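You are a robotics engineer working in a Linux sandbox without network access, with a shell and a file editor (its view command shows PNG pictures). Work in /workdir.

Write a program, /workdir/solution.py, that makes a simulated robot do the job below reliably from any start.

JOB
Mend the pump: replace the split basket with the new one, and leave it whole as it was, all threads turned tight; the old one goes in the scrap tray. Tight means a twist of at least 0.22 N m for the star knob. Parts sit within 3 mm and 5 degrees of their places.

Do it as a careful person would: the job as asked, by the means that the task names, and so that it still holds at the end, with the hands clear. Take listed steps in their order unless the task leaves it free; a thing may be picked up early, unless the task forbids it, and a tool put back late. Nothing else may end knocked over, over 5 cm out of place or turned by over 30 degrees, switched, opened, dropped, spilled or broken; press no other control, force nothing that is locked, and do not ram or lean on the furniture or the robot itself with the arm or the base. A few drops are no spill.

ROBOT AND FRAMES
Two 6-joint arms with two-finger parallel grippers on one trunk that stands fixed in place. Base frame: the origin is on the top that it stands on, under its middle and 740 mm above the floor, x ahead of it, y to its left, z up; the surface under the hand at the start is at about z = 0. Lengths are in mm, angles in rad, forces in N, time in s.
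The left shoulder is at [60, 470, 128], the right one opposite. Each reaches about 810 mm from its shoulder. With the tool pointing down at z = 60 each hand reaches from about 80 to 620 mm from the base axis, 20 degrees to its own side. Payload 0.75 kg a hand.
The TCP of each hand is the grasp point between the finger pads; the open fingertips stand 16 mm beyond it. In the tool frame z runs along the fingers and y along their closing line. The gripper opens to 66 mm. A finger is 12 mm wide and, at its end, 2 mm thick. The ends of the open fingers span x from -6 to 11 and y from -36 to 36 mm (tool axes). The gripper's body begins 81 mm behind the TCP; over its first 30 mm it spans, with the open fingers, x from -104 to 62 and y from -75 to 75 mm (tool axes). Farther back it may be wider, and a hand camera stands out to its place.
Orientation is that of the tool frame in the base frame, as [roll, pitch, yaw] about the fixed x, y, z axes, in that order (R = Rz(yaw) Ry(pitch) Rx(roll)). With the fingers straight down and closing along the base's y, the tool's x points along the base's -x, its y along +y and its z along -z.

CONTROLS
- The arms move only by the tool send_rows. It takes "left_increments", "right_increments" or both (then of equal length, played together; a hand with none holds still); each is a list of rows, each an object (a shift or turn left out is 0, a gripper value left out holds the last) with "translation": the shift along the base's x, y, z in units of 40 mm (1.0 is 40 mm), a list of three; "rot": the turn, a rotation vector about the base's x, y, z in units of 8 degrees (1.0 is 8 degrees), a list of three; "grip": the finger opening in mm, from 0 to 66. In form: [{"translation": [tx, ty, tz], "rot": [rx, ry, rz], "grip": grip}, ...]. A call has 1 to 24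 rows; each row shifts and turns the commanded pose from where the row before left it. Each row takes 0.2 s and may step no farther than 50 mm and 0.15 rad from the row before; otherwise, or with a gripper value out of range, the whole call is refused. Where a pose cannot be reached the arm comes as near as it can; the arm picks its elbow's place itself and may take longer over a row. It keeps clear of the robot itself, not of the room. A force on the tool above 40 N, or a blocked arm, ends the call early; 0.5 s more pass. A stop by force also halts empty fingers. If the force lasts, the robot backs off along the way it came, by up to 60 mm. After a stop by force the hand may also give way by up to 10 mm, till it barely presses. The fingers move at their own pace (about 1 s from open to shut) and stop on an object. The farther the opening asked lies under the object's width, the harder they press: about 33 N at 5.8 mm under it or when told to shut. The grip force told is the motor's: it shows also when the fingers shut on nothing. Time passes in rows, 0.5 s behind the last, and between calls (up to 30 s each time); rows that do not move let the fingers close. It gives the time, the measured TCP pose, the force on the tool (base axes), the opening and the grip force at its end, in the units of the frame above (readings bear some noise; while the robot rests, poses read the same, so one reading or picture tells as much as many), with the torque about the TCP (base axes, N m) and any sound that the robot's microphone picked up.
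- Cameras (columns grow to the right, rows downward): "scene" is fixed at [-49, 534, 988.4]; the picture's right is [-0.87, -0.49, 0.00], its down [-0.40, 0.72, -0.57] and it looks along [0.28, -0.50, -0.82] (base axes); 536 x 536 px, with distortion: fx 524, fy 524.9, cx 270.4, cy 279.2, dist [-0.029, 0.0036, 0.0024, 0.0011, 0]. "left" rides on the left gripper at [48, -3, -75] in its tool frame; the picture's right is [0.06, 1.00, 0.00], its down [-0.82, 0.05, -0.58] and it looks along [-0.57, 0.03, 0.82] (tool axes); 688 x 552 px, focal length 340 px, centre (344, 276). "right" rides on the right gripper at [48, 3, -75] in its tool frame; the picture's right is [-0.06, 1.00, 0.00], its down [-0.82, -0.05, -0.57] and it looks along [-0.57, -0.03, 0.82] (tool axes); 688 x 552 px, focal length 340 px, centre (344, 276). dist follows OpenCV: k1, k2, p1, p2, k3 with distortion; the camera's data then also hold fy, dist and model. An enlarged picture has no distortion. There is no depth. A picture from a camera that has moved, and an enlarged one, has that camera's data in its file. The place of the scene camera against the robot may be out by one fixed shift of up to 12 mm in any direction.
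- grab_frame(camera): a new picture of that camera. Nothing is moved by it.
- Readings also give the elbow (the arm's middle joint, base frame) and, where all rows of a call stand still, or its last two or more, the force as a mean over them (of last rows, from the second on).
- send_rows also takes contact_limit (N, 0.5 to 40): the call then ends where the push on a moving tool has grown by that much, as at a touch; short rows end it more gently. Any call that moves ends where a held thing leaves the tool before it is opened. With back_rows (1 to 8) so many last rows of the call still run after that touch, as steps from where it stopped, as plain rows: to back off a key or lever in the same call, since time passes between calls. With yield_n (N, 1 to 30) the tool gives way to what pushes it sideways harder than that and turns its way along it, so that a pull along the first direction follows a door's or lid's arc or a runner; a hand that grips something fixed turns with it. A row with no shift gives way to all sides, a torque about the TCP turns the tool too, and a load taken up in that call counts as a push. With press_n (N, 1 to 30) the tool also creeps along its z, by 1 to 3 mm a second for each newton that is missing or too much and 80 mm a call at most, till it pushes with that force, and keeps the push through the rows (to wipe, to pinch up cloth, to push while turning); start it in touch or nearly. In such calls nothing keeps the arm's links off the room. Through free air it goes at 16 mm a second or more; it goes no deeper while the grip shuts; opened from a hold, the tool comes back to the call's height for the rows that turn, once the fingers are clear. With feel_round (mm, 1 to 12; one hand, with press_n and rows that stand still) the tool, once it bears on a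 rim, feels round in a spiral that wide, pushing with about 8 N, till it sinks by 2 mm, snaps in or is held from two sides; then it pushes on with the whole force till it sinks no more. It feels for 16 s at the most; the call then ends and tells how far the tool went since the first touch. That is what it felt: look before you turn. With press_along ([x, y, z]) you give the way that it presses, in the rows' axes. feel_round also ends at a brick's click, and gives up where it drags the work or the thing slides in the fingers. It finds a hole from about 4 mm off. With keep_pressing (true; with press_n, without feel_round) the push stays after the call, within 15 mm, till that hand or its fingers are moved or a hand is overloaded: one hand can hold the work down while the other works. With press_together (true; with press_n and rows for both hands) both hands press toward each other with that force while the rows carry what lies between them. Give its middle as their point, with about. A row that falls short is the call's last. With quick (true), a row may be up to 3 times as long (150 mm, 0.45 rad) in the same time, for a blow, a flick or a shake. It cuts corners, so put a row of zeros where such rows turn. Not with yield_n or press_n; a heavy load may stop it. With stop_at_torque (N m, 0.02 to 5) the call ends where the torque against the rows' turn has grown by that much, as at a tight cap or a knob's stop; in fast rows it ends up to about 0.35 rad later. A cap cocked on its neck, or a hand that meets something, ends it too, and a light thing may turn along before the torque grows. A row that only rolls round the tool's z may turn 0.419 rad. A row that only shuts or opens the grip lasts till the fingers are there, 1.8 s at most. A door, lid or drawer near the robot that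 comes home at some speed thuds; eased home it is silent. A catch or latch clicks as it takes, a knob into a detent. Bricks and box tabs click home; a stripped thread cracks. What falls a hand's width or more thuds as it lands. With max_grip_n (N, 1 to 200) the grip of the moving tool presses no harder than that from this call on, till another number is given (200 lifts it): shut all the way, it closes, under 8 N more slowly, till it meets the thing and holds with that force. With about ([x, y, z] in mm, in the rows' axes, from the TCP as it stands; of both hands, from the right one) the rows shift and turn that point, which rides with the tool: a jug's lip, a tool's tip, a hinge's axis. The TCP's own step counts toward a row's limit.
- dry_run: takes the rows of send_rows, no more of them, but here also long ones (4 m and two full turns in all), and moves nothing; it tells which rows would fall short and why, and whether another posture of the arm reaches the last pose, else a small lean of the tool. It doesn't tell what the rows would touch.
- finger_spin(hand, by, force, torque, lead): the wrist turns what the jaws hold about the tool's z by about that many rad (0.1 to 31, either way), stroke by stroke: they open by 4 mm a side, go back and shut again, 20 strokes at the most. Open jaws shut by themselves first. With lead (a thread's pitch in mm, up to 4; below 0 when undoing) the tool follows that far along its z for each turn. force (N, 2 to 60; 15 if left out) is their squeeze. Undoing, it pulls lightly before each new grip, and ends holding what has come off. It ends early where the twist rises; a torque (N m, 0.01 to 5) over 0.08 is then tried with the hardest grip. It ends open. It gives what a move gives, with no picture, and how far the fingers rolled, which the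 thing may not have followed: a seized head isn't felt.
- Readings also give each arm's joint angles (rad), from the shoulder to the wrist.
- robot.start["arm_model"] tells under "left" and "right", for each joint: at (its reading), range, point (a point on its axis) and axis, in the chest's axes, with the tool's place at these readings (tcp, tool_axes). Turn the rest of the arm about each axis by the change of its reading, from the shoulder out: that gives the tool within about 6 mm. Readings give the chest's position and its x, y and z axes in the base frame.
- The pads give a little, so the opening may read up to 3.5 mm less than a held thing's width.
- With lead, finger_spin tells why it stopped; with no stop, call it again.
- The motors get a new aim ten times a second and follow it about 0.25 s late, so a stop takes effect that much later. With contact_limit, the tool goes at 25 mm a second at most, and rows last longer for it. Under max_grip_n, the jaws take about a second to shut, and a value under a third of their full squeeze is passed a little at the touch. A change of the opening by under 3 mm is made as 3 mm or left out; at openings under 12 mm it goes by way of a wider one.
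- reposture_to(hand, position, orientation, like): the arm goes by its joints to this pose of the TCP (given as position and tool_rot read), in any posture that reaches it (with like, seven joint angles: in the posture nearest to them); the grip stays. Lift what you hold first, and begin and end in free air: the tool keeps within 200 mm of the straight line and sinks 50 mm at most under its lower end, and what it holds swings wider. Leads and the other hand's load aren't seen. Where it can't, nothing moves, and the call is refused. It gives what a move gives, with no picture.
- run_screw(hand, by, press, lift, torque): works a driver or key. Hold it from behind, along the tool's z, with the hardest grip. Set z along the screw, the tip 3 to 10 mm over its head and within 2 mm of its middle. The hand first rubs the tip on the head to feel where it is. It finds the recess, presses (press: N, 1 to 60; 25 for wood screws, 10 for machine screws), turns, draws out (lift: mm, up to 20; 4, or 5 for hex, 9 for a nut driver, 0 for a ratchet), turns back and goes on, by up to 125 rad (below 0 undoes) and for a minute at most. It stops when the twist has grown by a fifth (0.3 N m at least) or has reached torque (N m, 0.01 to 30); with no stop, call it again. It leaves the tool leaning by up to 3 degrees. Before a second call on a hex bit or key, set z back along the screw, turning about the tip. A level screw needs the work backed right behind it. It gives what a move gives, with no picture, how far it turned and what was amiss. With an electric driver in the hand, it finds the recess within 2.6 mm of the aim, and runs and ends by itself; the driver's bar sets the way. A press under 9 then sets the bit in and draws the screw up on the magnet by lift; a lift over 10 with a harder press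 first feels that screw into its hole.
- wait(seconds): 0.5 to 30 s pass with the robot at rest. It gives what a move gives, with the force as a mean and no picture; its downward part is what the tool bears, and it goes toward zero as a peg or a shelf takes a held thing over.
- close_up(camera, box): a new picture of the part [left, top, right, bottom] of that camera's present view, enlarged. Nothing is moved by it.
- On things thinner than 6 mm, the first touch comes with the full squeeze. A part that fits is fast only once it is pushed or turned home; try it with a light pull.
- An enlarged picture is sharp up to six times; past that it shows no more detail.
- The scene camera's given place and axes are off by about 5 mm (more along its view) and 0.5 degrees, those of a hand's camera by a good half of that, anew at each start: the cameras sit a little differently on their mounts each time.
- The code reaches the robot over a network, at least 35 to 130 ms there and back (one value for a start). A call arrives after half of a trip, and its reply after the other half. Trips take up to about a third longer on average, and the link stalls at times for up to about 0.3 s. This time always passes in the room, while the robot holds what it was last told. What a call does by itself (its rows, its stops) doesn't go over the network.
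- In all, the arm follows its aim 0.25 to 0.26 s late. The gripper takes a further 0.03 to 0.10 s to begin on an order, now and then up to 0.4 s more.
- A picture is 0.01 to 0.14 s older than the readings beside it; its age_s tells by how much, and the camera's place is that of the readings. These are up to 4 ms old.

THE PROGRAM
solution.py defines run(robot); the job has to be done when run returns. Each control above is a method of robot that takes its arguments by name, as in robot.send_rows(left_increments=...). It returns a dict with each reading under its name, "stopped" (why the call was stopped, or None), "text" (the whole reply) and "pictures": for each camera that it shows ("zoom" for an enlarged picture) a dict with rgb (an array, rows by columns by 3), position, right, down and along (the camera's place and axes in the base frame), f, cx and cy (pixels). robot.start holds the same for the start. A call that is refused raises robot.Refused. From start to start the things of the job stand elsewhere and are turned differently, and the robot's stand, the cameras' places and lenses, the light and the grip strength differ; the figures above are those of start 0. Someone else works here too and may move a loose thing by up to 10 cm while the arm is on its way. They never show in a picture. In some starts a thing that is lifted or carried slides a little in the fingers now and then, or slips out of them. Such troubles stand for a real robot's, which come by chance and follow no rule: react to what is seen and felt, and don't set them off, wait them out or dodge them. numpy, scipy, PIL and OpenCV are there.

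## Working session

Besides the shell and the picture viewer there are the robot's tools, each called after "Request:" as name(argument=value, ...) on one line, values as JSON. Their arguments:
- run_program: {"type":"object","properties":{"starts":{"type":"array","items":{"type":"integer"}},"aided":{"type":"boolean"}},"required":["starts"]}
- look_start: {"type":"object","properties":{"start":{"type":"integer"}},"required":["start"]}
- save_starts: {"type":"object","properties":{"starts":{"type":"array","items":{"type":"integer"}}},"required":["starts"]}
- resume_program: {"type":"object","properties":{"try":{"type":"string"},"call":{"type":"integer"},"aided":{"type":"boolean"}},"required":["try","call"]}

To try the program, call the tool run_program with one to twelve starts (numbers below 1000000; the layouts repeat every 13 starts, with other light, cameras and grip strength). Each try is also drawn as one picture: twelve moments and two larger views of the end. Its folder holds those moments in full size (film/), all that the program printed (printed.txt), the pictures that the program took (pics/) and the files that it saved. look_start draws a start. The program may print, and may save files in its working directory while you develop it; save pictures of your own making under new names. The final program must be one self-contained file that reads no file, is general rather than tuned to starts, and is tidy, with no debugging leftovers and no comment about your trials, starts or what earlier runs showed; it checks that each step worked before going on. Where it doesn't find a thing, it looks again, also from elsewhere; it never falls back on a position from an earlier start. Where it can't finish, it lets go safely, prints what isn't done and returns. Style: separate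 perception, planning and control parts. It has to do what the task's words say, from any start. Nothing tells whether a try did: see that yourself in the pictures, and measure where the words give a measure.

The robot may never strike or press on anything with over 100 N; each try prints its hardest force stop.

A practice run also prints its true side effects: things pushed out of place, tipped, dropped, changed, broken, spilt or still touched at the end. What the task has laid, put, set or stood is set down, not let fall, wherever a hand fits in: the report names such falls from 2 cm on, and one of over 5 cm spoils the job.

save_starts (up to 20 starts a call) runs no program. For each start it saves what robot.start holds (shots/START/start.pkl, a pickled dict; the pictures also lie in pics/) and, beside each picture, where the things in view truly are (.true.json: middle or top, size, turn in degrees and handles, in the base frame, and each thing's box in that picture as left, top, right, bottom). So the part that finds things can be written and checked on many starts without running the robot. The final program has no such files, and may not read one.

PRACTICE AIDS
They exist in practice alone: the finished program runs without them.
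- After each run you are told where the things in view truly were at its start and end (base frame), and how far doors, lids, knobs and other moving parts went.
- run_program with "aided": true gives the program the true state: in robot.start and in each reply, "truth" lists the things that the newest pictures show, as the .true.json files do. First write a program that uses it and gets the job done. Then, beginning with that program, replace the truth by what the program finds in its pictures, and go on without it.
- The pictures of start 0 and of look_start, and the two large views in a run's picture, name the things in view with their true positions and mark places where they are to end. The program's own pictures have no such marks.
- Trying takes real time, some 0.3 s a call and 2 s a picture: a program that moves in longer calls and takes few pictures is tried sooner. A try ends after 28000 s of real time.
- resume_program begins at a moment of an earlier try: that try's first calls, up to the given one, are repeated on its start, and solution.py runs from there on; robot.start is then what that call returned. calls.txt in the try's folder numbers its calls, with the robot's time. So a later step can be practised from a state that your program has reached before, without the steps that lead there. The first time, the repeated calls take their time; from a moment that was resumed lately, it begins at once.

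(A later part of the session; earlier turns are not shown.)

```bash
cd /workdir && cat src/a_geom.py src/b_shape.py src/c_parts.py
```

```text
import math
from collections import namedtuple
from contextlib import suppress
from dataclasses import dataclass, field

import cv2
import numpy as np
from scipy.sparse.csgraph import dijkstra
from scipy.spatial.transform import Rotation

# =============================================================================
# Geometry.  Poses are 4 x 4 matrices; lengths are in mm, angles in rad.
# =============================================================================

DEG, TURN = math.pi / 180, 2 * math.pi
UP = np.array([0.0, 0.0, 1.0])


def rotation(vector):
    return Rotation.from_rotvec(vector).as_matrix()


def rotation_vector(matrix):
    return Rotation.from_matrix(matrix).as_rotvec()


def pose(position=(0, 0, 0), axes=None):
    result = np.eye(4)
    result[:3, 3] = position
    if axes is not None:
        result[:3, :3] = axes
    return result


def upright(x, y, z=0.0, yaw=0.0):
    return pose((x, y, z), rotation(UP * yaw))


def levelled(frame, z):
    """The upright frame at height z over or under frame."""
    return upright(frame[0, 3], frame[1, 3], z, yaw_of(frame))


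def inverse(frame):
    return pose(-frame[:3, :3].T @ frame[:3, 3], frame[:3, :3].T)


def transform(frame, points):
    return np.asarray(points, float) @ frame[:3, :3].T + frame[:3, 3]


def shifted(frame, shift):
    return pose(frame[:3, 3] + shift, frame[:3, :3])


def nudge(change, pivot):
    """The motion that turns by change[3:] about pivot and then shifts by change[:3]."""
    turn = rotation(change[3:])
    return pose(pivot + change[:3] - turn @ pivot, turn)


def difference(goal, frame):
    """Shift and rotation vector that take frame to goal."""
    return np.r_[goal[:3, 3] - frame[:3, 3], rotation_vector(goal[:3, :3] @ frame[:3, :3].T)]


def yaw_of(frame):
    return math.atan2(frame[1, 0], frame[0, 0])


def lean_of(frame):
    return math.acos(min(1.0, frame[2, 2]))


def bearing(vector):
    return math.atan2(vector[1], vector[0])


def wrap(angle, period=TURN):
    return (angle + period / 2) % period - period / 2


def length(vector):
    return float(np.linalg.norm(vector))


def spread(*deviations):
    """Covariance of a pose from its deviations: three in mm, three in degrees."""
    return np.diag((np.array(deviations, float) * [1, 1, 1, DEG, DEG, DEG]) ** 2)



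# =============================================================================
# Perception: shapes made of edges and solids
# =============================================================================

ANY, BRIGHT, RED, YELLOW, DARK = range(5)   # how a face differs from what lies past its edge

Cylinder = namedtuple("Cylinder", "x y radius bottom top bore cue")
Box = namedtuple("Box", "low high frame")


@dataclass
class Shape:
    """Edges to look for, and upright solids that hide things and are kept clear of.

    An edge point is a row: position (3), tangent (3), direction off its face (3), cue.
    """
    edges: np.ndarray = field(default_factory=lambda: np.zeros((0, 10)))
    cylinders: list = field(default_factory=list)
    boxes: list = field(default_factory=list)

    def __add__(self, other):
        return Shape(np.vstack([self.edges, other.edges]), self.cylinders + other.cylinders, self.boxes + other.boxes)

    def placed(self, frame):
        """The shape moved to an upright frame."""
        edges = self.edges.copy()
        edges[:, :9] = (edges[:, :9].reshape(-1, 3) @ frame[:3, :3].T).reshape(-1, 9)
        edges[:, :3] += frame[:3, 3]
        cylinders = []
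        for c in self.cylinders:
            x, y, z = transform(frame, (c.x, c.y, 0))
            cylinders.append(c._replace(x=x, y=y, bottom=c.bottom + z, top=c.top + z))
        return Shape(edges, cylinders, [b._replace(frame=frame @ b.frame) for b in self.boxes])

    def edges_from(self, eye):
        """All edge points, with the outlines of the cylinders that have a cue, as seen from eye."""
        rows = [self.edges]
        for c in self.cylinders:
            distance = math.hypot(eye[0] - c.x, eye[1] - c.y)
            if c.cue is None or distance < 2 * c.radius:
                continue
            for side in (-1, 1):
                angle = math.atan2(eye[1] - c.y, eye[0] - c.x) + side * math.acos(c.radius / distance)
                out = np.array([math.cos(angle), math.sin(angle), 0.0])
                foot = np.array([c.x, c.y, 0.0]) + c.radius * out
                rows.append(line(foot + UP * c.bottom, foot + UP * c.top, out, c.cue, 2.5).edges)
        return np.vstack(rows)

    def hides(self, eye, points, slack=0.8):
        """Which points lie behind the solids, seen from eye (all in the shape's frame)."""
        hidden = np.zeros(len(points), bool)

        def slab(start, ray, low, high):
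            ray = np.where(np.abs(ray) < 1e-9, 1e-9, ray)
            a, b = (low + slack - start) / ray, (high - slack - start) / ray
            return np.minimum(a, b), np.maximum(a, b)

        ray = eye - points
        for c in self.cylinders:
            offset = points[:, :2] - (c.x, c.y)
            a = (ray[:, :2] ** 2).sum(1) + 1e-9
            b = (offset * ray[:, :2]).sum(1)

            def within(radius):
                root = np.sqrt(np.maximum(b * b - a * ((offset ** 2).sum(1) - radius ** 2), 0))
                return (-b - root) / a, (-b + root) / a

            (low, high), (near, far) = slab(points[:, 2], ray[:, 2], c.bottom, c.top), within(c.radius - slack)
            enter, leave = np.maximum(np.maximum(low, near), 0), np.minimum(np.minimum(high, far), 1)
            blocked = enter < leave
            if c.bore:
                near, far = within(c.bore + slack)
                blocked &= (enter < near) | (far < leave)
            hidden |= blocked
        for low, high, frame in self.boxes:
            enter, leave = slab(transform(inverse(frame), points), ray @ frame[:3, :3], low, high)
            hidden |= np.maximum(enter.max(1), 0) < np.minimum(leave.min(1), 1)
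        return hidden

    def gap(self, points):
        """Distances from points to the nearest solid, below 0 inside one."""
        def distance(beyond):
            return np.linalg.norm(np.maximum(beyond, 0), axis=-1) + np.minimum(beyond.max(-1), 0)

        gaps = np.full(points.shape[:-1], 1e4)
        for c in self.cylinders:
            gaps = np.minimum(gaps, distance(np.stack([
                np.hypot(points[..., 0] - c.x, points[..., 1] - c.y) - c.radius,
                np.maximum(c.bottom - points[..., 2], points[..., 2] - c.top)], -1)))
        for low, high, frame in self.boxes:
            local = transform(inverse(frame), points)
            gaps = np.minimum(gaps, distance(np.maximum(low - local, local - high)))
        return gaps

    def skin(self, step=22.0):
        """Points on the surfaces of the solids."""
        def marks(low, high):
            return np.linspace(low, high, math.ceil((high - low) / step) + 1)

        points = []
        for c in self.cylinders:
            levels = [(c.radius, z) for z in marks(c.bottom, c.top)] + [(r, c.bottom) for r in marks(0, c.radius)[:-1]]
            points += [(c.x + r * math.cos(a), c.y + r * math.sin(a), z) for r, z in levels
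                       for a in np.linspace(0, TURN, max(1, math.ceil(TURN * r / step)), endpoint=False)]
        for low, high, frame in self.boxes:
            grid = np.stack(np.meshgrid(*map(marks, low, high)), -1).reshape(-1, 3)
            points += list(transform(frame, grid[((grid == low) | (grid == high)).any(1)]))
        return np.array(points)


def curve(points, tangents, outs, cue):
    rows = np.zeros((len(points), 10))
    rows[:, :3], rows[:, 3:6], rows[:, 6:9], rows[:, 9] = points, tangents, outs, cue
    return Shape(rows)


def line(start, end, out, cue, step=4.0):
    start, end = np.array(start, float), np.array(end, float)
    count = max(2, round(length(end - start) / step))
    share = (np.arange(count)[:, None] + 0.5) / count
    return curve(start + share * (end - start), (end - start) / length(end - start), out, cue)


def ring(radius, z, cue, count, centre=(0, 0), hole=False):
    """A level circle: the outer edge of a face, or with hole its inner edge."""
    angle = (np.arange(count) + 0.5) * TURN / count
    out = np.c_[np.cos(angle), np.sin(angle), np.zeros(count)]
    return curve(radius * out + (*centre, z), np.cross(UP, out), -out if hole else out, cue)


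def rectangle(half_x, half_y, z, cue, step=4.0, corner=0.0):
    shape = Shape()
    for s in (-1, 1):
        shape += line((s * half_x, corner - half_y, z), (s * half_x, half_y - corner, z), (s, 0, 0), cue, step)
        shape += line((corner - half_x, s * half_y, z), (half_x - corner, s * half_y, z), (0, s, 0), cue, step)
    return shape


def cylinder(radius, bottom, top, centre=(0, 0), cue=None, bore=0.0):
    return Shape(cylinders=[Cylinder(*centre, radius, bottom, top, bore, cue)])


def box(low, high):
    return Shape(boxes=[Box(np.array(low, float), np.array(high, float), np.eye(4))])


def joined(shapes):
    return sum(shapes, Shape())


# =============================================================================
# Perception: the parts.  Each frame lies in the middle of the part's underside;
# the pump's lies on the table under the strainer pot, x toward the motor.
# =============================================================================

STUD_Y, STUD_TOP, RIM_Z = 84.0, 233.6, 165.0
BASKET_Z, LID_Z, BAR_Z, KNOB_Z = 53.0, 158.0, 209.0, 223.0
TRAY_FLOOR, TRAY_RIM = 4.0, 35.0
PITCH, THREAD = 1.25, 7.5   # of the studs; a knob comes free that far over its seat


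def star(z, cue):
    def outline(a):
        return (18.43 + 1.52 * np.cos(6 * a))[:, None] * np.c_[np.cos(a), np.sin(a), np.zeros(len(a))]
    angle = (np.arange(60) + 0.5) * math.pi / 30
    tangent = outline(angle + 1e-3) - outline(angle - 1e-3)
    tangent /= np.linalg.norm(tangent, axis=1)[:, None]
    return curve(outline(angle) + UP * z, tangent, np.cross(tangent, UP), cue)


def stud(y):
    return (cylinder(6.5, 170, 208.7, (0, y), ANY) + ring(6.5, 208.7, ANY, 12, (0, y))
            + cylinder(4, 208.7, STUD_TOP - 1, (0, y), ANY) + ring(3.1, STUD_TOP, ANY, 10, (0, y)))


KNOB = star(26.9, ANY) + star(15.1, RED) + cylinder(18, 14, 27.5) + cylinder(10.7, 0, 13, cue=RED)
BAR = (rectangle(100, 13, 14, ANY, 5) + box((-100, -13, 0), (100, 13, 14))
       + joined(ring(4.8, 14, ANY, 12, (s * STUD_Y, 0), hole=True) for s in (-1, 1)))
LID = (ring(65.9, 13.4, ANY, 72) + ring(47.9, 13.4, ANY, 48) + cylinder(66, 6, 13.4) + cylinder(52, 0, 6)
       + cylinder(42, 13, 29) + cylinder(17.6, 32, 51, cue=ANY) + ring(17.6, 51, ANY, 24))
BASKET = (ring(51, 100, ANY, 60) + ring(39.7, 100, BRIGHT, 48, hole=True) + rectangle(19.7, 4.6, 126, ANY, 3, 2)
          + joined(line((s * 22, t * 4.1, 99.5), (s * 38, t * 4.1, 99.5), (0, t, 0), BRIGHT, 2.5)
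                   for s in (-1, 1) for t in (-1, 1))
          + box((-20, -4.6, 97), (20, 4.6, 126)) + cylinder(51, 96, 99.5) + cylinder(41, 0, 96))
TRAY = (rectangle(80, 80, TRAY_RIM, YELLOW, 7, 10) + rectangle(74.5, 74.5, 1, YELLOW, 7, 10)
        + box((-74.5, -74.5, 0), (74.5, 74.5, 25)) + box((-79, -79, 25), (79, 79, TRAY_RIM)))
PUMP = (ring(27, 174.4, BRIGHT, 36, (97.9, 0)) + ring(16.7, 174.4, BRIGHT, 24, (97.9, 0), hole=True)
        + stud(STUD_Y) + stud(-STUD_Y) + cylinder(27, 140, 174, (97.9, 0))
        + cylinder(67, 0, RIM_Z, bore=54) + box((-12, 66, 145), (12, 96, RIM_Z)) + box((-12, -96, 145), (12, -66, RIM_Z))
        + box((-90, -28, 60), (-60, 28, 135)) + box((60, -72, 0), (130, 72, 150)) + box((130, -62, 0), (236, 62, 160)))
OPEN_POT = ring(67, RIM_Z, ANY, 72)


@dataclass(frozen=True, eq=False)
class Kind:
    """What a loose part looks like and how it is held."""
    shape: Shape
    period: float          # the turn after which it looks the same; 0 for a round one
    handle: float = 0.0    # the height on it at which the pads take it
    depth: float = 0.0     # the tool's z there
    width: float = 0.0     # the opening that the fingers read on it
    flat: bool = False     # whether it can only be taken across its y
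    weight: float = 0.5    # N
    entry: float = 0.0     # how far over its place on the pump its close fit begins
    play: float = 0.0      # how far it may be off sideways there


STAR_KNOB = Kind(KNOB, TURN / 6, handle=21, depth=5, width=38.5, weight=0.2, entry=3.1, play=1.0)
CLAMP_BAR = Kind(BAR, math.pi, handle=8.5, depth=11, width=25.6, flat=True, weight=2.0, entry=24.6, play=1.0)
STRAINER_LID = Kind(LID, 0.0, handle=43.5, depth=8, width=35, weight=1.5, entry=7.0, play=1.5)
STRAINER_BASKET = Kind(BASKET, math.pi, handle=115, depth=5, width=8.5, flat=True, entry=16.0, play=2.0)
SCRAP_TRAY = Kind(TRAY, TURN / 4)


@dataclass(eq=False)
class Part:
    name: str
    kind: Kind
    seat: np.ndarray = None     # where it belongs, in the pump's frame
    mount: np.ndarray = None    # where it is in the pump's frame, while it is on the pump
    frame: np.ndarray = None    # where it stands, while it is neither on the pump nor held
    berth: np.ndarray = None    # the place on the table that is kept for it
    trail: np.ndarray = None    # the point at which it was last known to be
    tight: bool = False         # whether it has been tightened, for a knob
```

```bash
cd /workdir && cat src/d_view.py src/e_hand.py src/e_scan.py src/f_error.py src/f_world.py
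```

```text
# =============================================================================
# Perception: fitting a shape to a picture
# =============================================================================


class View:
    """A picture, with the pose that its camera is believed to have."""

    def __init__(self, picture, frame=None):
        self.rgb = picture["rgb"]
        self.height, self.width = self.rgb.shape[:2]
        self.focal = np.array([picture["f"], picture.get("fy", picture["f"])])
        self.centre = np.array([picture["cx"], picture["cy"]]) - 0.5
        self.dist = picture.get("dist")
        if frame is None:
            axes = np.column_stack([picture[name] for name in ("right", "down", "along")])
            frame = pose(picture["position"], Rotation.from_matrix(axes).as_matrix())
        self.frame = frame
        self.blocked = np.zeros((self.height, self.width), np.uint8)
        smooth = cv2.GaussianBlur(self.rgb.astype(np.float32), (0, 0), 0.7)
        red, green, blue = cv2.split(smooth + 12)
        self.layers = cv2.merge([np.sqrt((red + green + blue) / 3) / 4,
                                 (red - green) / (red + green) * 1.6,
                                 (green - blue) / (green + blue) * 1.6])

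    @property
    def eye(self):
        return self.frame[:3, 3]

    def project(self, points):
        """Pixels and depths of points."""
        local = (np.asarray(points, float) - self.eye) @ self.frame[:3, :3]
        depth = local[..., 2]
        plane = local[..., :2] / np.maximum(depth, 1.0)[..., None]
        if self.dist is not None:
            k1, k2, p1, p2, k3 = self.dist
            x, y = np.clip(plane[..., 0], -1.5, 1.5), np.clip(plane[..., 1], -1.5, 1.5)
            r2 = x * x + y * y
            gain = 1 + r2 * (k1 + r2 * (k2 + r2 * k3))
            plane = np.stack([x * gain + 2 * p1 * x * y + p2 * (r2 + 2 * x * x),
                              y * gain + p1 * (r2 + 2 * y * y) + 2 * p2 * x * y], -1)
        return plane * self.focal + self.centre, depth

    def shows(self, points, margin=4):
        """Which points fall in the picture, clear of its blocked parts."""
        pixel, depth = self.project(points)
        inside = ((depth > 15) & (pixel.min(-1) >= margin)
                  & (pixel[..., 0] < self.width - margin) & (pixel[..., 1] < self.height - margin))
        pixel = np.where(inside[..., None], pixel, 0).astype(int)
        return inside & (self.blocked[pixel[..., 1], pixel[..., 0]] == 0)

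    def block(self, points, margin=0.0):
        """Block the convex outline of points, widened by margin mm."""
        pixels, depth = self.project(points)
        if depth.min() > 15:
            outline = cv2.convexHull(np.round(np.clip(pixels, -5000, 5000)).astype(np.int32))
            cv2.fillConvexPoly(self.blocked, outline, 1)
            cv2.polylines(self.blocked, [outline], True, 1, 1 + min(250, round(2 * margin * self.focal[0] / depth.min())))

    def sample(self, image, pixels):
        grid = np.ascontiguousarray(pixels, np.float32)
        return cv2.remap(image, grid, None, cv2.INTER_LINEAR, borderMode=cv2.BORDER_REPLICATE)


def in_sight(shape, edges, eye):
    """Which edge points the shape itself lets be seen; yellow ones count on its outline only."""
    seen = ~shape.hides(eye, edges[:, :3])
    yellow = edges[:, 9] == YELLOW
    if yellow.any():
        beside = edges[yellow, :3] + 3 * edges[yellow, 6:9]
        seen[yellow] &= ~shape.hides(2 * beside - eye, beside)
    return seen


def hidden_by(others, eye, points):
    """Which points lie behind any of the (shape, frame) pairs."""
    hidden = np.zeros(len(points), bool)
    for shape, frame in others:
        back = inverse(frame)
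        hidden |= shape.hides(transform(back, eye), transform(back, points), -1.0)
    return hidden


def visible_edges(view, shape, frame, others=()):
    """The shape's edge points that the view should show; others are (shape, frame) in the way."""
    eye = transform(inverse(frame), view.eye)
    edges = shape.edges_from(eye)
    points = transform(frame, edges[:, :3])
    keep = view.shows(points) & in_sight(shape, edges, eye) & ~hidden_by(others, view.eye, points)
    edges = edges[keep]
    pixels, _ = view.project(points[keep])
    ahead, _ = view.project(transform(frame, edges[:, :3] + 0.5 * edges[:, 3:6]))
    scale = 0.5 * view.focal[0] / np.maximum(view.project(points[keep])[1], 1)
    return edges[np.linalg.norm(ahead - pixels, axis=1) > 0.2 * scale]


def edge_pixels(view, edges, frame):
    """Pixels of edge points, and the unit normals there that point off their faces."""
    pixels, _ = view.project(transform(frame, edges[:, :3]))
    tangent = view.project(transform(frame, edges[:, :3] + 0.5 * edges[:, 3:6]))[0] - pixels
    out = view.project(transform(frame, edges[:, :3] + 0.5 * edges[:, 6:9]))[0] - pixels
    normal = np.c_[tangent[:, 1], -tangent[:, 0]] / np.maximum(np.linalg.norm(tangent, axis=1), 1e-9)[:, None]
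    return pixels, normal * np.where((normal * out).sum(1) < 0, -1, 1)[:, None]


def contrast(slope, cues):
    """How strongly the slopes of the three layers (last axis) speak for the cues."""
    light, red, yellow = slope[..., 0], slope[..., 1], slope[..., 2]
    by_cue = [np.sqrt(light ** 2 + red ** 2 + yellow ** 2), -light, -red, -yellow, light]
    return np.choose(np.asarray(cues, int), by_cue)


def find_edges(view, pixels, normals, cues, reach):
    """Search along each normal; gives the offset of the likeliest edge and its weight."""
    count = int(reach) + 3
    steps = np.arange(-count, count + 1)
    grid = pixels[:, None] + steps[None, :, None] * normals[:, None]
    sideways = np.c_[-normals[:, 1], normals[:, 0]][:, None]
    profile = np.mean([view.sample(view.layers, grid + s * sideways) for s in (-2, -1, 0, 1, 2)], axis=0)
    slope = contrast((profile[:, 2:] - profile[:, :-2]) / 2, cues[:, None])
    left, middle, right = slope[:, :-2], slope[:, 1:-1], slope[:, 2:]
    offset = steps[2:-2] + np.clip(0.5 * (left - right) / np.minimum(left - 2 * middle + right, -1e-9), -0.5, 0.5)
    strength = np.where((middle > np.maximum(left, 0)) & (middle >= right), middle, 0)
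    weight = np.clip((strength - 0.012) / 0.03, 0, 1)
    best = np.argmax(weight * np.sqrt(strength) * np.exp(-2 * (offset / reach) ** 2), axis=1)
    index = np.arange(len(pixels))
    return offset[index, best], weight[index, best]


@dataclass
class Fit:
    frame: np.ndarray        # the fitted pose
    information: np.ndarray  # what the picture alone tells about a nudge about the pivot
    support: float           # share of the expected edge points that were found in place
    count: int               # number of expected edge points

    def is_good(self, support=0.6, count=24):
        return self.support >= support and self.count >= count


def fit_shape(view, shape, frame, doubt, pivot=None, others=(), reach=12.0, start=None):
    """Move shape from frame until its edges match the picture's.

    doubt is the covariance of frame as a nudge about pivot; start is a better first guess.
    """
    pivot = frame[:3, 3] if pivot is None else pivot
    prior = np.linalg.inv(doubt)
    change = np.zeros(6)
    if start is not None:
        motion = start @ inverse(frame)
        change = np.r_[transform(motion, pivot) - pivot, rotation_vector(motion[:3, :3])]
    probes = np.diag([0.05, 0.05, 0.05, 3e-4, 3e-4, 3e-4])
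    information, support, count = np.zeros((6, 6)), 0.0, 0
    for search in [r for r in (32, 24, 16, 12, 8, 6, 4) if r <= reach] + [3, 2.5, 2.5]:
        now = nudge(change, pivot) @ frame
        edges = visible_edges(view, shape, now, others)
        if len(edges) < 8:
            return Fit(frame, np.zeros((6, 6)), 0.0, len(edges))
        pixels, normals = edge_pixels(view, edges, now)
        offset, weight = find_edges(view, pixels, normals, edges[:, 9], search)
        jacobian = np.column_stack([
            ((view.project(transform(nudge(change + probe, pivot) @ frame, edges[:, :3]))[0] - pixels)
             * normals).sum(1) / probe.sum() for probe in probes])
        step = np.zeros(6)
        for tolerance in (search, search / 2, search / 3, search / 3):
            trust = weight / (1 + ((offset - jacobian @ step) / tolerance) ** 2) ** 2 / (0.7 + search / 3) ** 2
            information = jacobian.T @ (trust[:, None] * jacobian)
            step = np.linalg.solve(information + prior, jacobian.T @ (trust * offset) - prior @ change)
        change += step
        support = float(np.mean((weight > 0.2) & (np.abs(offset - jacobian @ step) < 1.2)))
        count = len(edges)
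    return Fit(nudge(change, pivot) @ frame, information, support, count)


def best_shifts(view, shape, frame, radius, others=(), keep=3):
    """Poses near frame at which the outline, slid up to radius pixels over the picture, matches best, with scores."""
    edges = visible_edges(view, shape, frame, others)
    if len(edges) < 8:
        return []
    edges = edges[::1 + len(edges) // 250]
    pixels, normals = edge_pixels(view, edges, frame)
    layers = cv2.GaussianBlur(view.layers, (0, 0), 2.5)
    steps = np.arange(-(radius // 3), radius // 3 + 1) * 3.0
    shifts = np.stack(np.meshgrid(steps, steps), -1).reshape(-1, 2)
    grid = pixels[:, None] + shifts[None]
    slope = view.sample(layers, grid + 3 * normals[:, None]) - view.sample(layers, grid - 3 * normals[:, None])
    free = view.sample(view.blocked, grid) == 0
    score = (np.clip(contrast(slope, edges[:, 9:]), -0.1, 0.3) * free).mean(0).reshape(len(steps), -1).astype(np.float32)
    peaks = np.flatnonzero(score >= cv2.dilate(score, np.ones((5, 5))))
    depth = view.project(transform(frame, edges[:, :3]).mean(0))[1]
    return [(score.flat[i], shifted(frame, view.frame[:3, :2] @ shifts[i] * depth / view.focal[0]))
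            for i in peaks[np.argsort(-score.flat[peaks])[:keep]]]


def best_of(fits):
    """The fit that explains most, where one that shows little of the shape counts for less."""
    most = max(fit.count for fit in fits)
    return max(fits, key=lambda fit: fit.support * min(fit.count, 0.8 * most))


def search_shape(view, shape, frame, doubt, pivot=None, others=(), radius=45):
    """Like fit_shape, for a frame that may be out by up to radius pixels and turned in the picture."""
    middle = transform(frame, shape.edges[:, :3].mean(0))
    ray = (middle - view.eye) / length(middle - view.eye)
    turns = min(2, int(math.sqrt(ray @ doubt[3:, 3:] @ ray) / (2 * DEG))) if radius > 24 else 0
    guesses = [guess for turn in range(-turns, turns + 1) for guess in
               best_shifts(view, shape, nudge(np.r_[0, 0, 0, ray * turn * 4.5 * DEG], middle) @ frame, radius, others)]
    starts = [None] + [start for _, start in sorted(guesses, key=lambda guess: -guess[0])[:3 + turns]]
    return best_of([fit_shape(view, shape, frame, doubt, pivot, others, 12, start) for start in starts])

def finger_shape(opening):
    """The outline of the two fingers as the hand camera sees it, in the tool frame."""
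    shape = Shape()
    for s in (-1, 1):
        near, far, root, back, heel = finger_corners(opening, s)[:5]
        shape += line(near, far, (0, -s, 0), DARK, 1.0) + line(far, root, (0, -s, 0), DARK, 2.0)
        shape += line(back, heel, (1, 0, 1), DARK, 1.5)
    return shape


def finger_corners(opening, side):
    corners = np.array([[8.05, 0.05, 16.1], [-1.4, -0.15, 15.5], [-19.7, 5.0, -35.0],
                        [8.05, 2.05, 16.1], [15.6, 17.0, -20.0], [20.5, 26.7, -43.3],
                        [-29.0, 7.5, -60.0], [19.5, 12.0, -32.0], [19.5, 70.0, -32.0], [-29.0, 70.0, -60.0]])
    return (corners + (0, opening / 2, 0)) * (1, side, 1)


def mask_fingers(view, tool, opening):
    """Block the parts of a hand camera's view that its own fingers cover."""
    for side in (-1, 1):
        pixels = view.project(transform(tool, finger_corners(opening, side)))[0]
        for corners in ([3, 0, 1, 6, 9, 5], [7, 8, 9, 6]):
            cv2.fillPoly(view.blocked, [np.round(pixels[corners]).astype(np.int32)], 1)
    view.blocked = cv2.dilate(view.blocked, np.ones((9, 9), np.uint8))


def camera_mount(pictures, given):
    """How a camera truly sits on its hand, from pictures of the wide open fingers before different grounds."""
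    view = View(dict(pictures[0], rgb=np.max([picture["rgb"] for picture in pictures], axis=0)), given)
    shape = finger_shape(OPEN)
    guesses = [guess for depth in range(-14, 15, 2) for guess in best_shifts(view, shape, pose(depth * given[:3, 2]), 54, keep=1)]
    fit = fit_shape(view, shape, np.eye(4), spread(3, 3, 3, 0.3, 0.3, 0.3), reach=6, start=max(guesses, key=lambda guess: guess[0])[1])
    return inverse(fit.frame) @ given if fit.is_good(0.7) else None


# =============================================================================
# Perception: searching a wide area, and the free parts of the table
# =============================================================================


def level_grid(centre, half, step, z):
    """Points on a level square; rows run along y, columns along x."""
    marks = np.arange(-round(half / step), round(half / step) + 1) * step
    x, y = np.meshgrid(centre[0] + marks, centre[1] + marks)
    return np.stack([x, y, np.full_like(x, z)], -1)


def level_slopes(view, grid, step):
    """The slopes of the picture's layers along x and y over a grid; 0 where it is not in view."""
    pixels, depth = view.project(grid)
    seen = view.shows(grid)
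    stride = step * view.focal[0] / np.median(depth[seen]) if seen.any() else 1.0
    layers = view.sample(cv2.GaussianBlur(view.layers, (0, 0), max(0.3, 0.4 * stride)), pixels)
    layers = cv2.GaussianBlur(layers, (0, 0), 0.8)
    return [np.gradient(layers, axis=axis) * seen[..., None] for axis in (1, 0)]


def scan(view, shape, period, centre, half, keep=5):
    """The likeliest upright frames of shape, on the level of centre and up to half mm from it."""
    radius = np.linalg.norm(shape.edges[:, :2], axis=1).max()
    step = max(radius / 60, 1.2 * length(centre - view.eye) / view.focal[0], 1.2)
    border, size = round(radius / step) + 2, 2 * round(half / step) + 1
    slopes, answers = {}, {}

    def answer(z, cue, sector):
        if z not in slopes:
            slopes[z] = level_slopes(view, level_grid(centre, (size // 2 + border) * step, step, centre[2] + z), step)
        if (z, cue, sector) not in answers:
            (along_x, along_y), c, s = slopes[z], math.cos(sector * TURN / 16), math.sin(sector * TURN / 16)
            across, along = contrast(c * along_x + s * along_y, cue), contrast(c * along_y - s * along_x, cue)
            answers[z, cue, sector] = np.clip(across - 0.7 * np.abs(along), -0.03, 0.03 if cue == ANY else 0.08)
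        return answers[z, cue, sector]

    yaws = np.linspace(0, period, max(1, math.ceil(period * radius / step / 3)), endpoint=False)
    scores = np.zeros((len(yaws), size, size), np.float32)
    for score, yaw in zip(scores, yaws):
        edges = shape.edges[in_sight(shape, shape.edges, transform(inverse(upright(*centre, yaw)), view.eye))]
        edges = Shape(edges[::1 + len(edges) // 130]).placed(upright(0, 0, 0, yaw)).edges
        for edge in edges:
            column, row = border + np.round(edge[:2] / step).astype(int)
            sector = round(bearing(edge[6:8]) / TURN * 16) % 16
            score += answer(round(edge[2]), int(edge[9]), sector)[row:row + size, column:column + size] / len(edges)
    frames, places = [], level_grid(centre, half, step, centre[2])
    for _ in range(keep):
        turn, row, column = np.unravel_index(np.argmax(scores), scores.shape)
        frames.append(upright(*places[row, column], yaws[turn]))
        alike = np.abs(wrap(yaws - yaws[turn], period or TURN)) * radius < 50
        scores[alike, max(0, row - 5):row + 6, max(0, column - 5):column + 6] = -1
    return frames


def candidates(view, shape, period, centre, half, taken=(), others=()):
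    """Fits of an upright shape in an area, away from the taken frames, best first."""
    frames = [frame for frame in scan(view, shape, period, centre, half)
              if all(length((frame - other)[:2, 3]) > 35 for other in taken)]
    fits = [search_shape(view, shape, frame, spread(6, 6, 6, 1, 1, 3), None, others, 9) for frame in frames]
    return sorted(fits, key=lambda fit: -fit.support * min(fit.count, 60))


def followed(view, shape, period, frame, taken, others):
    """Where a thing has been moved to; frame itself, unless the view clearly shows it gone and nearby."""
    fit = search_shape(view, shape, frame, spread(6, 6, 3, 0.3, 0.3, 2), None, others, 9)
    if fit.is_good(0.0, 28) and not fit.is_good(0.5):
        for fit in candidates(view, shape, period, frame[:3, 3], 130, taken, others)[:1]:
            if fit.is_good(0.65):
                return levelled(fit.frame, frame[2, 3])
    return frame


class Table:
    """A map of the table top that has been seen to be bare."""

    CENTRE, HALF, STEP = (200.0, 0.0), 640, 4.0

    def __init__(self):
        self.grid = level_grid(self.CENTRE, self.HALF, self.STEP, 0.0)
        self.bare = np.zeros(self.grid.shape[:2], bool)
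        self.depth = np.zeros(self.bare.shape)

    def observe(self, view, known, things):
        """Add the even surface round a shape known to stand on the table, and what joins it, unless things hide it."""
        seen = view.shows(self.grid) & (np.linalg.norm(self.grid - view.eye, axis=-1) < 1.9 * view.eye[2])
        seen[seen] = ~things.hides(view.eye, self.grid[seen], -8.0)
        rgb = cv2.medianBlur(view.sample(view.rgb, view.project(self.grid)[0]), 5)
        red, green, blue = cv2.split(np.log(cv2.GaussianBlur(rgb.astype(np.float32), (0, 0), 1.0) + 15))
        colour = np.stack([(red + green + blue) / 3, 4 * (red - green), 4 * (green - blue)], -1)
        near = seen & (self.bare | (np.abs(known.gap(self.grid) - 40) < 20))
        if near.sum() < 100:
            return
        unlike = np.linalg.norm(colour - np.median(colour[near], axis=0), axis=-1)
        rough = np.linalg.norm(np.gradient(colour, axis=(0, 1)), axis=(0, -1))
        even = cv2.morphologyEx((seen & (unlike < 0.45) & (rough < 0.055)).astype(np.uint8), cv2.MORPH_OPEN, np.ones((5, 5)))
        labels = cv2.connectedComponents(even, connectivity=4)[1]
        shares = np.bincount(labels[near & (unlike < 0.25)], minlength=labels.max() + 1)
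        bare = ((shares[labels] >= 30) & (even > 0)).astype(np.uint8)
        self.bare |= cv2.morphologyEx(bare, cv2.MORPH_CLOSE, np.ones((5, 5))) > 0
        self.bare[[0, -1]] = self.bare[:, [0, -1]] = False
        self.depth = cv2.distanceTransform(self.bare.astype(np.uint8), cv2.DIST_L2, 5) * self.STEP

    def room(self, points):
        """How far points lie inside the bare parts."""
        index = np.clip(np.round((points[..., :2] - self.grid[0, 0, :2]) / self.STEP).astype(int), 0, len(self.depth) - 1)
        return self.depth[index[..., 1], index[..., 0]]

# =============================================================================
# Perception: where a hand truly is
# =============================================================================


class HandError:
    """Learns how far the true tool pose lies from the one the motors read.

    A Gaussian process over the joint angles: joint offsets, sag under the arm's own
    weight and under a load, a shift of the whole frame, and a small local remainder.
    """

    def __init__(self, chain):
        self.chain = chain
        self.postures, self.bases = [], np.zeros((0, 30))
        self.errors, self.weights, self.gram = np.zeros(0), np.zeros(0), np.zeros((0, 0))

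    def basis(self, q, load):
        tool, jacobian, weight = self.chain.tool(q), self.chain.jacobian(q), self.chain.burden(q)
        frame = np.eye(6)
        frame[:3, 3:] = np.cross(np.eye(3), tool[:3, 3] - self.chain.shoulder).T
        own = np.kron(np.eye(2), tool[:3, :3])
        return np.hstack([jacobian * 1.6 * DEG,
                          jacobian * weight * [0, 1 / 700, 1 / 400, 1 / 100, 1 / 100, 0] * 0.6 * DEG,
                          jacobian * -jacobian[2] * load / 2000 * 0.5 * DEG,
                          frame * [5, 5, 2, 0.2 * DEG, 0.2 * DEG, 0.5 * DEG],
                          own * [0.7, 0.7, 0.7, 0.3 * DEG, 0.3 * DEG, 0.3 * DEG]])

    def local(self, q, postures):
        distance = (((q - np.reshape(postures, (-1, 6))) / [0.3, 0.3, 0.4, 0.5, 0.4, 1.0]) ** 2).sum(1)
        return np.kron(np.exp(-0.5 * distance), spread(0.8, 0.8, 0.8, 0.2, 0.2, 0.2))

    def covariances(self, q, load):
        """Of the error at q with itself and with the errors that have been seen."""
        basis = self.basis(q, load)
        return basis @ basis.T + self.local(q, q), basis @ self.bases.T + self.local(q, self.postures)

    def at(self, q, load):
        """The error at q, as a nudge about the TCP."""
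        return self.covariances(q, load)[1] @ self.weights

    def doubt(self, q, load):
        own, shared = self.covariances(q, load)
        return own - shared @ np.linalg.solve(self.gram, shared.T)

    def learn(self, q, load, error, noise):
        own, shared = self.covariances(q, load)
        self.gram = np.block([[self.gram, shared.T], [shared, own + noise]])
        self.postures.append(q)
        self.bases = np.vstack([self.bases, self.basis(q, load)])
        self.errors = np.r_[self.errors, error]
        self.weights = np.linalg.solve(self.gram, self.errors)


# =============================================================================
# Perception: what is where
# =============================================================================

ROBOT = (cylinder(55, 0, 80) + joined(cylinder(32, z, z + 80, (-0.3 * (z - 20), 0)) for z in range(80, 720, 80))
         + joined(cylinder(102, 0, 20, (60, y)) + cylinder(68, 0, 170, (60, y)) + box((-140, y - 45, 0), (0, y + 45, 75))
                  for y in (-470, 470)))


class World:
    """The pump, the loose parts and the table, in the base frame."""

    def __init__(self):
        self.pump = None
        self.table = Table()
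        self.knobs = [Part("star knob", STAR_KNOB, upright(0, y, KNOB_Z)) for y in (STUD_Y, -STUD_Y)]
        self.bar = Part("clamp bar", CLAMP_BAR, upright(0, 0, BAR_Z, TURN / 4))
        self.lid = Part("strainer lid", STRAINER_LID, upright(0, 0, LID_Z))
        self.old = Part("split basket", STRAINER_BASKET, upright(0, 0, BASKET_Z))
        self.new = Part("new basket", STRAINER_BASKET, self.old.seat)
        self.tray = Part("scrap tray", SCRAP_TRAY)
        self.parts = self.knobs + [self.bar, self.lid, self.old, self.new, self.tray]
        for part in self.knobs + [self.bar, self.lid, self.old]:
            part.mount = part.seat

    def frame_of(self, part):
        return part.frame if part.mount is None else self.pump @ part.mount

    def twins(self, part):
        """The frames of the other parts that look like a part."""
        frames = [self.frame_of(other) for other in self.parts if other.kind is part.kind and other is not part]
        return [frame for frame in frames if frame is not None]

    def pump_shape(self, but=None):
        """The pump with the parts that show on it, in its own frame."""
        shut = self.lid.mount is not None
        shown = [part for part in self.parts if part.mount is not None and part is not but
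                 and not (shut and part.kind is STRAINER_BASKET)]
        return joined([PUMP] + [OPEN_POT] * (not shut) + [part.kind.shape.placed(part.mount) for part in shown])

    def loose(self, but=()):
        """The things that stand on the table."""
        return joined(part.kind.shape.placed(part.frame) for part in self.parts if part.frame is not None and part not in but)

    def things(self, *but):
        """Everything that stands about, but for the given parts."""
        pump = [] if self.pump is None else [self.pump_shape(but[0] if but else None).placed(self.pump)]
        return joined(pump + [self.loose(but)])

    def taken(self, part):
        """What leaves no room for a part on the table: the other things and the places kept for them."""
        kept = [other.kind.shape.placed(other.berth) for other in self.parts if other.berth is not None and other is not part]
        return joined([self.things(part), ROBOT] + kept)
```

```bash
cd /workdir && cat src/g_kin.py src/h_plan.py
```

```text
# =============================================================================
# Planning: what an arm can reach
# =============================================================================

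DOWN = np.diag([-1.0, 1.0, -1.0])
OPEN = 66.0


def turn_y(angle):
    c, s = math.cos(angle), math.sin(angle)
    return np.array([[c, 0, s], [0, 1, 0], [-s, 0, c]])


def turn_z(angle):
    c, s = math.cos(angle), math.sin(angle)
    return np.array([[c, -s, 0], [s, c, 0], [0, 0, 1]])


def pointing(heading, tilt):
    """Tool axes with the fingers leaning from straight down toward heading, closing across it."""
    return turn_z(heading) @ turn_y(-tilt) @ DOWN


class Chain:
    """One arm's links.  Angles: waist, shoulder, elbow bend, forearm roll, wrist bend, wrist roll."""

    def __init__(self, start, side):
        model = start["arm_model"][side]
        points = np.array(model["point"]) + start["chest position"]
        tcp = np.array(model["tcp"]) + start["chest position"]
        self.shoulder = points[1]
        self.upper, self.fore, self.hand = (length(points[3] - points[1]), length(points[5] - points[3]),
                                            length(tcp - points[5]))
        used = [0, 1, 3, 4, 5, 6]
        zero = self.angles(pose(tcp, Rotation.from_matrix(np.array(model["tool_axes"]).T).as_matrix()))
        zero = (zero - np.array(model["at"])[used]) * [0, 1, 1, 0, 1, 0]
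        self.low, self.high = np.array(model["range"])[used].T + zero

    def wrist_offset(self, tool):
        return tool[:3, 3] - self.hand * tool[:3, 2] - self.shoulder

    def angles(self, tool):
        offset = self.wrist_offset(tool)
        span = min(length(offset), self.upper + self.fore - 1e-3)
        bend = math.acos(max(-1.0, (span ** 2 - self.upper ** 2 - self.fore ** 2) / (2 * self.upper * self.fore)))
        shoulder = (math.atan2(math.hypot(offset[0], offset[1]), offset[2])
                    - math.atan2(self.fore * math.sin(bend), self.upper + self.fore * math.cos(bend)))
        rest = (turn_z(bearing(offset)) @ turn_y(shoulder + bend)).T @ tool[:3, :3]
        return np.array([bearing(offset), shoulder, bend, math.atan2(rest[1, 2], rest[0, 2]),
                         math.acos(np.clip(rest[2, 2], -1, 1)), math.atan2(rest[2, 1], -rest[2, 0])])

    def links(self, q):
        """Joint axes, points on them, and the tool's pose."""
        waist = turn_z(q[0])
        fore = waist @ turn_y(q[1] + q[2])
        rolled = fore @ turn_z(q[3])
        axes = rolled @ turn_y(q[4]) @ turn_z(q[5])
        elbow = self.shoulder + self.upper * (waist @ turn_y(q[1]))[:, 2]
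        wrist = elbow + self.fore * fore[:, 2]
        return (np.array([UP, waist[:, 1], waist[:, 1], fore[:, 2], rolled[:, 1], axes[:, 2]]),
                np.array([self.shoulder, self.shoulder, elbow, wrist, wrist, wrist]),
                pose(wrist + self.hand * axes[:, 2], axes))

    def tool(self, q):
        return self.links(q)[2]

    def jacobian(self, q):
        axes, points, tool = self.links(q)
        return np.vstack([np.cross(axes, tool[:3, 3] - points).T, axes.T])

    def allowed(self, q):
        """The nearest angles that are safely inside the joints' ranges."""
        return np.clip(q, np.maximum(self.low + 0.015, [-4, -4, 0.12, -4, -4, -4]), self.high - 0.015)

    def burden(self, q):
        """A measure of the torque that the arm's own weight puts on each joint."""
        axes, points, tool = self.links(q)
        masses = (points[1:4] + [points[2], points[3], tool[:3, 3]]) / 2
        levers = [(masses[first:] - point).sum(0) for first, point in zip((3, 0, 1, 2, 2, 3), points)]
        return (np.cross(levers, -UP) * axes).sum(1)

    def ease(self, tool):
        """How well a pose is within reach: 1 is comfortable, below 0 is out of reach."""
        q = self.angles(tool)
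        span = length(self.wrist_offset(tool))
        return min(1.0, (self.upper + self.fore - 4 - span) / 30, (span - 220) / 60, (q[4] - 0.35) / 0.3,
                   (min((q - self.low).min(), (self.high - q).min()) - 0.08) / 0.15)



# =============================================================================
# Planning: holds, places and routes.  A hold is a part's pose in the tool's frame.
# =============================================================================

APPROACH = 35.0     # the straight way into a grasp, along the fingers
MARGIN = 25.0       # what a route keeps clear of things by
LEAST_EASE = 0.3
ASKEW = 8.5 * DEG
ANYWHERE, SEAT, TRAY_PLACE = "table", "seat", "tray"


def hand_points(opening):
    """Points on the fingers, the gripper's body and the wrist, in the tool's frame."""
    shape = box((-30, -75, -125), (30, 75, -81)) + box((-104, -35, -135), (70, 35, -81)) + cylinder(42, -230, -125)
    shape += box((35, -25, -81), (70, 25, -62))
    for low_x, high_x, thick, low_z, high_z in ((-6, 11, 4, 4, 16), (-15, 16, 17, -20, 4), (-29, 21, 36, -81, -20)):
        shape += box((low_x, opening / 2, low_z), (high_x, opening / 2 + thick, high_z))
        shape += box((low_x, -opening / 2 - thick, low_z), (high_x, -opening / 2, high_z))
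    return shape.skin(26)


def opening_for(kind):
    return kind.width + 17


def pad_of(kind):
    """The point of the tool that takes a part's handle; a knob's is on the wrist's axis."""
    return np.array([0.0 if kind is STAR_KNOB else 2.5, 0.0, kind.depth])


def grasp_of(kind, frame, axes):
    """The tool pose, with these axes, that takes a part at frame by its handle."""
    return pose(transform(frame, UP * kind.handle) - axes @ pad_of(kind), axes)


def hold_for(kind, heading, tilt):
    return inverse(grasp_of(kind, np.eye(4), pointing(heading, tilt)))


def backed(tool, distance=APPROACH):
    return shifted(tool, -distance * tool[:3, 2])


def swing_for(axes):
    """How far the wrist may roll either way from these tool axes before the fingers sit too askew on a knob."""
    share = math.sin(ASKEW) / max(length(axes[:2, 2]), 1e-6)
    return 2.6 if share >= 1 else math.asin(share)


def lift_for(part, on_pump):
    """How far a part goes straight up from its place before it is free."""
    if not on_pump:
        return 60.0 if part.kind is STRAINER_BASKET else 40.0
    return (RIM_Z + 28 if part.kind is STRAINER_BASKET else STUD_TOP + 13) - part.seat[2, 3]


@dataclass
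class Carry:
    """A way to take a part: with which arm, how held, and whether it first goes to a spot on the table."""
    cost: float
    side: str
    hold: np.ndarray
    relay: np.ndarray = None


class Planner:
    def __init__(self, world, chains):
        self.world, self.chains = world, chains
        self.hands = {kind: hand_points(opening_for(kind)) for kind in (STAR_KNOB, CLAMP_BAR, STRAINER_LID, STRAINER_BASKET)}

    # --- single poses ---

    def rest_pose(self, side, swing=0.0, radius=240.0):
        """Up and out of the way, swung by so much toward the middle."""
        shoulder = self.chains[side].shoulder
        heading = -math.copysign(swing, shoulder[1])
        return pose(shoulder * (1, 1, 0) + turn_z(heading) @ (radius, 0, 345), pointing(heading, 5 * DEG))

    def look_poses(self, side, point, distance):
        """Poses from which the hand's camera sees point clear of the fingers, from about that far if it can."""
        chain, things = self.chains[side], self.world.things()
        heading, obstacles, hand = bearing(point - chain.shoulder), things + ROBOT, hand_points(OPEN)
        for farther in (0, 50, 100, 160, -50):
            sight = np.array([48, 0, -75]) + (distance + farther) * np.array([-math.sin(15 * DEG), 0, math.cos(15 * DEG)])
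            for tilt in range(0, 61, 5):
                axes = pointing(heading, tilt * DEG)
                tool = pose(point - axes @ sight, axes)
                if chain.ease(tool) > 0.6 and obstacles.gap(transform(tool, hand)).min() > MARGIN:
                    yield tool
                    break

    def raised(self, side, tool, rise):
        """The tool pose so much higher, leaning outward as far as its reach demands, or None."""
        chain = self.chains[side]
        axis = np.cross(tool[:3, 3] - chain.shoulder, UP)
        for lean in range(0, 31, 5):
            higher = nudge(np.r_[UP * rise, axis / length(axis) * lean * DEG], tool[:3, 3]) @ tool
            if chain.ease(higher) > LEAST_EASE:
                return higher
        return None

    # --- holds and places ---

    def strain(self, side, part, frame, hold, on_pump, obstacles):
        """How awkward it is to have a part so held at frame; None where it can't be done, with less to spare once it is held."""
        chain, tool, held = self.chains[side], frame @ inverse(hold), self.world.frame_of(part) is None
        ease = min(chain.ease(t) for t in (tool, shifted(tool, UP * lift_for(part, on_pump)), backed(tool)))
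        if ease < (0 if held else LEAST_EASE):
            return None
        points = transform(tool, self.hands[part.kind])
        body = points[self.hands[part.kind][:, 2] < -30]
        gap = min(obstacles.gap(points).min(), body[:, 2].min(), PUMP.gap(transform(inverse(self.world.pump), body)).min())
        if gap < (4 if held else 10):
            return None
        q = chain.angles(tool)
        return 14 * (1 - ease) + 3 * abs(q[5]) + 6 * abs(q[3]) + max(0.0, MARGIN - gap)

    def obstacles_for(self, part, on_pump):
        """What the whole hand has to keep clear of at a part; on the pump, the fingertips may come near that."""
        return ROBOT + (self.world.loose([part]) if on_pump else self.world.things(part))

    def holds(self, side, part, frame, on_pump):
        """The holds in which an arm can take a part at frame, as (cost, hold), best first."""
        kind, obstacles = part.kind, self.obstacles_for(part, on_pump)
        outward = bearing(frame[:3, 3] - self.chains[side].shoulder) - yaw_of(frame)
        turns = (0,) if kind is STAR_KNOB and on_pump else (0, -30, 30, -60, 60, -90, 90)
        found = []
        for heading in (0.0, math.pi) if kind.flat else [outward + turn * DEG for turn in turns]:
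            for tilt in range(0, 41, 2 if kind is STAR_KNOB and on_pump else 4):
                hold = hold_for(kind, heading, tilt * DEG)
                strain = self.strain(side, part, frame, hold, on_pump, obstacles)
                if strain is not None:
                    found.append((strain + tilt * (2 if kind is STAR_KNOB else 0.7), hold))
        return sorted(found, key=lambda option: option[0])

    def facing(self, side, position, hold, turns):
        """Frames at position in which the hand points outward, but for the turns (degrees)."""
        outward = bearing(position - self.chains[side].shoulder) - bearing(-hold[0, :3])
        return [upright(*position, outward + turn * DEG) for turn in turns]

    def spots(self, side, part):
        """Bare places on the table for a part, as (cost, position), best first."""
        world, radius = self.world, np.abs(part.kind.shape.edges[:, :2]).max()
        reach = 0.5 * radius if part.kind is CLAMP_BAR else radius
        places = world.table.grid[::5, ::5].reshape(-1, 3)
        room = np.minimum(world.table.room(places), world.taken(part).gap(places + UP * 10) - 15) - reach
        out = np.linalg.norm((places - self.chains[side].shoulder)[:, :2], axis=1)
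        cost = (np.abs(out - 360) / 12 + np.maximum(0, 70 - room) / 2.5 + np.linalg.norm(places - world.pump[:3, 3], axis=1) / 60
                + np.maximum(0, 120 - places[:, 0]) / 15)
        order = [i for i in np.argsort(cost) if room[i] > 14 and 190 < out[i] < 640]
        return [(cost[i], places[i]) for i in order]

    def with_room(self, part, frames):
        """Those of the frames at which a part stands on bare table, clear of everything else."""
        skin = part.kind.shape.skin() * (1, 1, 0)
        points = np.array([transform(frame, skin) for frame in frames])
        free = (self.world.table.room(points).min(1) > 12) & (self.world.taken(part).gap(points + UP * 10).min(1) > 28)
        return [frame for frame, is_free in zip(frames, free) if is_free]

    def places(self, side, part, hold, goal):
        """Where a held part can go, as (cost, frame), best first."""
        world, kind = self.world, part.kind
        obstacles = self.obstacles_for(part, goal == SEAT)
        if goal == SEAT:
            seat = world.pump @ part.seat
            if kind is STAR_KNOB:
                groups = [[(0.0, frame) for frame in self.facing(side, seat[:3, 3], hold, (0,))]]
            else:
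                turns = (0, 180) if kind.flat else range(0, 360, 30)
                groups = [[(0.0 if turn == 0 else 4.0 if kind.flat else 25.0, seat @ upright(0, 0, 0, turn * DEG)) for turn in turns]]
        elif goal == TRAY_PLACE:
            groups = [[(abs(x) + abs(y), frame) for x in (0, -12, 12) for y in (0, -12, 12) for frame in
                       self.facing(side, transform(world.tray.frame, (x, y, TRAY_FLOOR)), hold, range(-90, 91, 30))]]
        else:
            if world.old.mount is not None:
                obstacles += BASKET.placed(world.tray.frame)
            spots = ([] if part.berth is None else [(0.0, part.berth[:3, 3])]) + self.spots(side, part)[:150]
            groups = ([(cost, frame) for frame in self.with_room(part, self.facing(side, spot, hold, range(-90, 91, 30)))]
                      for cost, spot in spots)
        found = []
        for group in groups:
            strains = [(cost, frame, self.strain(side, part, frame, hold, goal == SEAT, obstacles)) for cost, frame in group]
            found += [(cost + strain, frame) for cost, frame, strain in strains if strain is not None]
            if len(found) > 25:
                break
        return sorted(found, key=lambda option: option[0])

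    def direct(self, part, frame, on_pump, goal, sides):
        """The best way to bring a part from frame to goal in one hold, or None."""
        best = None
        for side in sides:
            for cost, hold in self.holds(side, part, frame, on_pump)[:2 if goal == ANYWHERE else None]:
                if best is not None and cost >= best.cost:
                    break
                places = self.places(side, part, hold, goal)
                if places:
                    total = cost + places[0][0] * (0.3 if goal == ANYWHERE else 1.0)
                    if best is None or total < best.cost:
                        best = Carry(total, side, hold)
        return best

    def carry(self, part, goal):
        """The best way to bring a part to goal, by way of a spot on the table where need be, or None."""
        frame, on_pump = self.world.frame_of(part), part.mount is not None
        best = self.direct(part, frame, on_pump, goal, self.chains)
        if goal == ANYWHERE or (best is not None and best.cost < 55):
            return best
        for second in self.chains:
            onward = self.direct(part, self.world.pump @ part.seat if goal == SEAT else self.world.tray.frame, goal == SEAT, goal, [second])
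            if onward is None:
                continue
            for first in self.chains:
                relay = self.relay(part, frame, on_pump, first, second, goal)
                if relay is not None and (best is None or relay.cost < best.cost):
                    best = relay
        return best

    def relay(self, part, frame, on_pump, first, second, goal):
        """A spot to which one arm can bring a part and from which the second can take it to goal, or None."""
        holds, obstacles = self.holds(first, part, frame, on_pump)[:8], self.obstacles_for(part, False)
        shoulders = [self.chains[side].shoulder for side in (first, second)]
        spots = sorted(self.spots(first, part), key=lambda s: s[0] / 4 + max(length(s[1] - p) for p in shoulders) / 10)
        for _, spot in spots[:40 if holds else 0]:
            for place in self.with_room(part, [upright(*spot, turn * DEG) for turn in range(0, 360, 30)]):
                strains = [(cost, hold, self.strain(first, part, place, hold, False, obstacles)) for cost, hold in holds]
                ways = [(cost + strain, hold) for cost, hold, strain in strains if strain is not None]
                onward = self.direct(part, place, False, goal, [second]) if ways else None
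                if onward is not None:
                    cost, hold = min(ways, key=lambda way: way[0])
                    return Carry(30 + max(cost, onward.cost), first, hold, place)
        return None

    def keep_berths(self, parts):
        """Keep a place on the table for each part, the first ones first; tells whether all got one."""
        for part in parts:
            part.berth = None
        for part in parts:
            way = self.carry(part, ANYWHERE)
            if way is None:
                return False
            part.berth = self.places(way.side, part, way.hold, ANYWHERE)[0][1]
        return True

    # --- routes ---

    def route(self, side, start, goal, points, obstacles):
        """Tool poses between which the arm can go by its joints from start to goal, or None.

        points are those of the hand and its load, in the tool's frame.
        """
        chain = self.chains[side]

        def gap(q):
            _, joints, tool = chain.links(q)
            cloud = transform(tool, points)
            forearm = np.linspace(joints[2], joints[3], 7)
            return min(obstacles.gap(cloud).min(), obstacles.gap(forearm).min() - 40, cloud[:, 2].min() + 8), tool[:3, 3]

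        nodes = [start, goal]
        for end in (start, goal):
            nodes += [self.raised(side, end, rise) for rise in (40, 90, 150, 220, 300) if end[2, 3] + rise < 520]
            for rise in (0, 70):
                nodes += [self.raised(side, shifted(end, turn_z(turn * DEG) @ (100, 0, 0)), rise) for turn in range(0, 360, 45)]
        nodes = [node for node in nodes if node is not None]
        postures = np.array([chain.angles(node) for node in nodes])
        ends = [gap(q) for q in postures[:2]]

        def is_clear(q):
            room, place = gap(q)
            return room >= min([MARGIN] + [at_end - 1.5 + 0.3 * length(place - end) for at_end, end in ends])

        costs = np.linalg.norm((postures[:, None] - postures) * [400, 450, 350, 100, 150, 30], axis=-1) + 60
        costs[:, [i for i, q in enumerate(postures) if not is_clear(q)]] = np.inf
        checked = set()
        while True:
            before = dijkstra(costs, indices=0, return_predecessors=True)[1]
            if before[1] < 0:
                return None
            order = [1]
            while order[0] != 0:
                order.insert(0, before[order[0]])
            for a, b in [leg for leg in zip(order, order[1:]) if leg not in checked]:
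                if not all(map(is_clear, np.linspace(postures[a], postures[b], 3 + int(costs[a, b] / 22))[1:-1])):
                    costs[a, b] = np.inf
                    break
                checked.add((a, b))
            else:
                return [nodes[i] for i in order[1:]]
```

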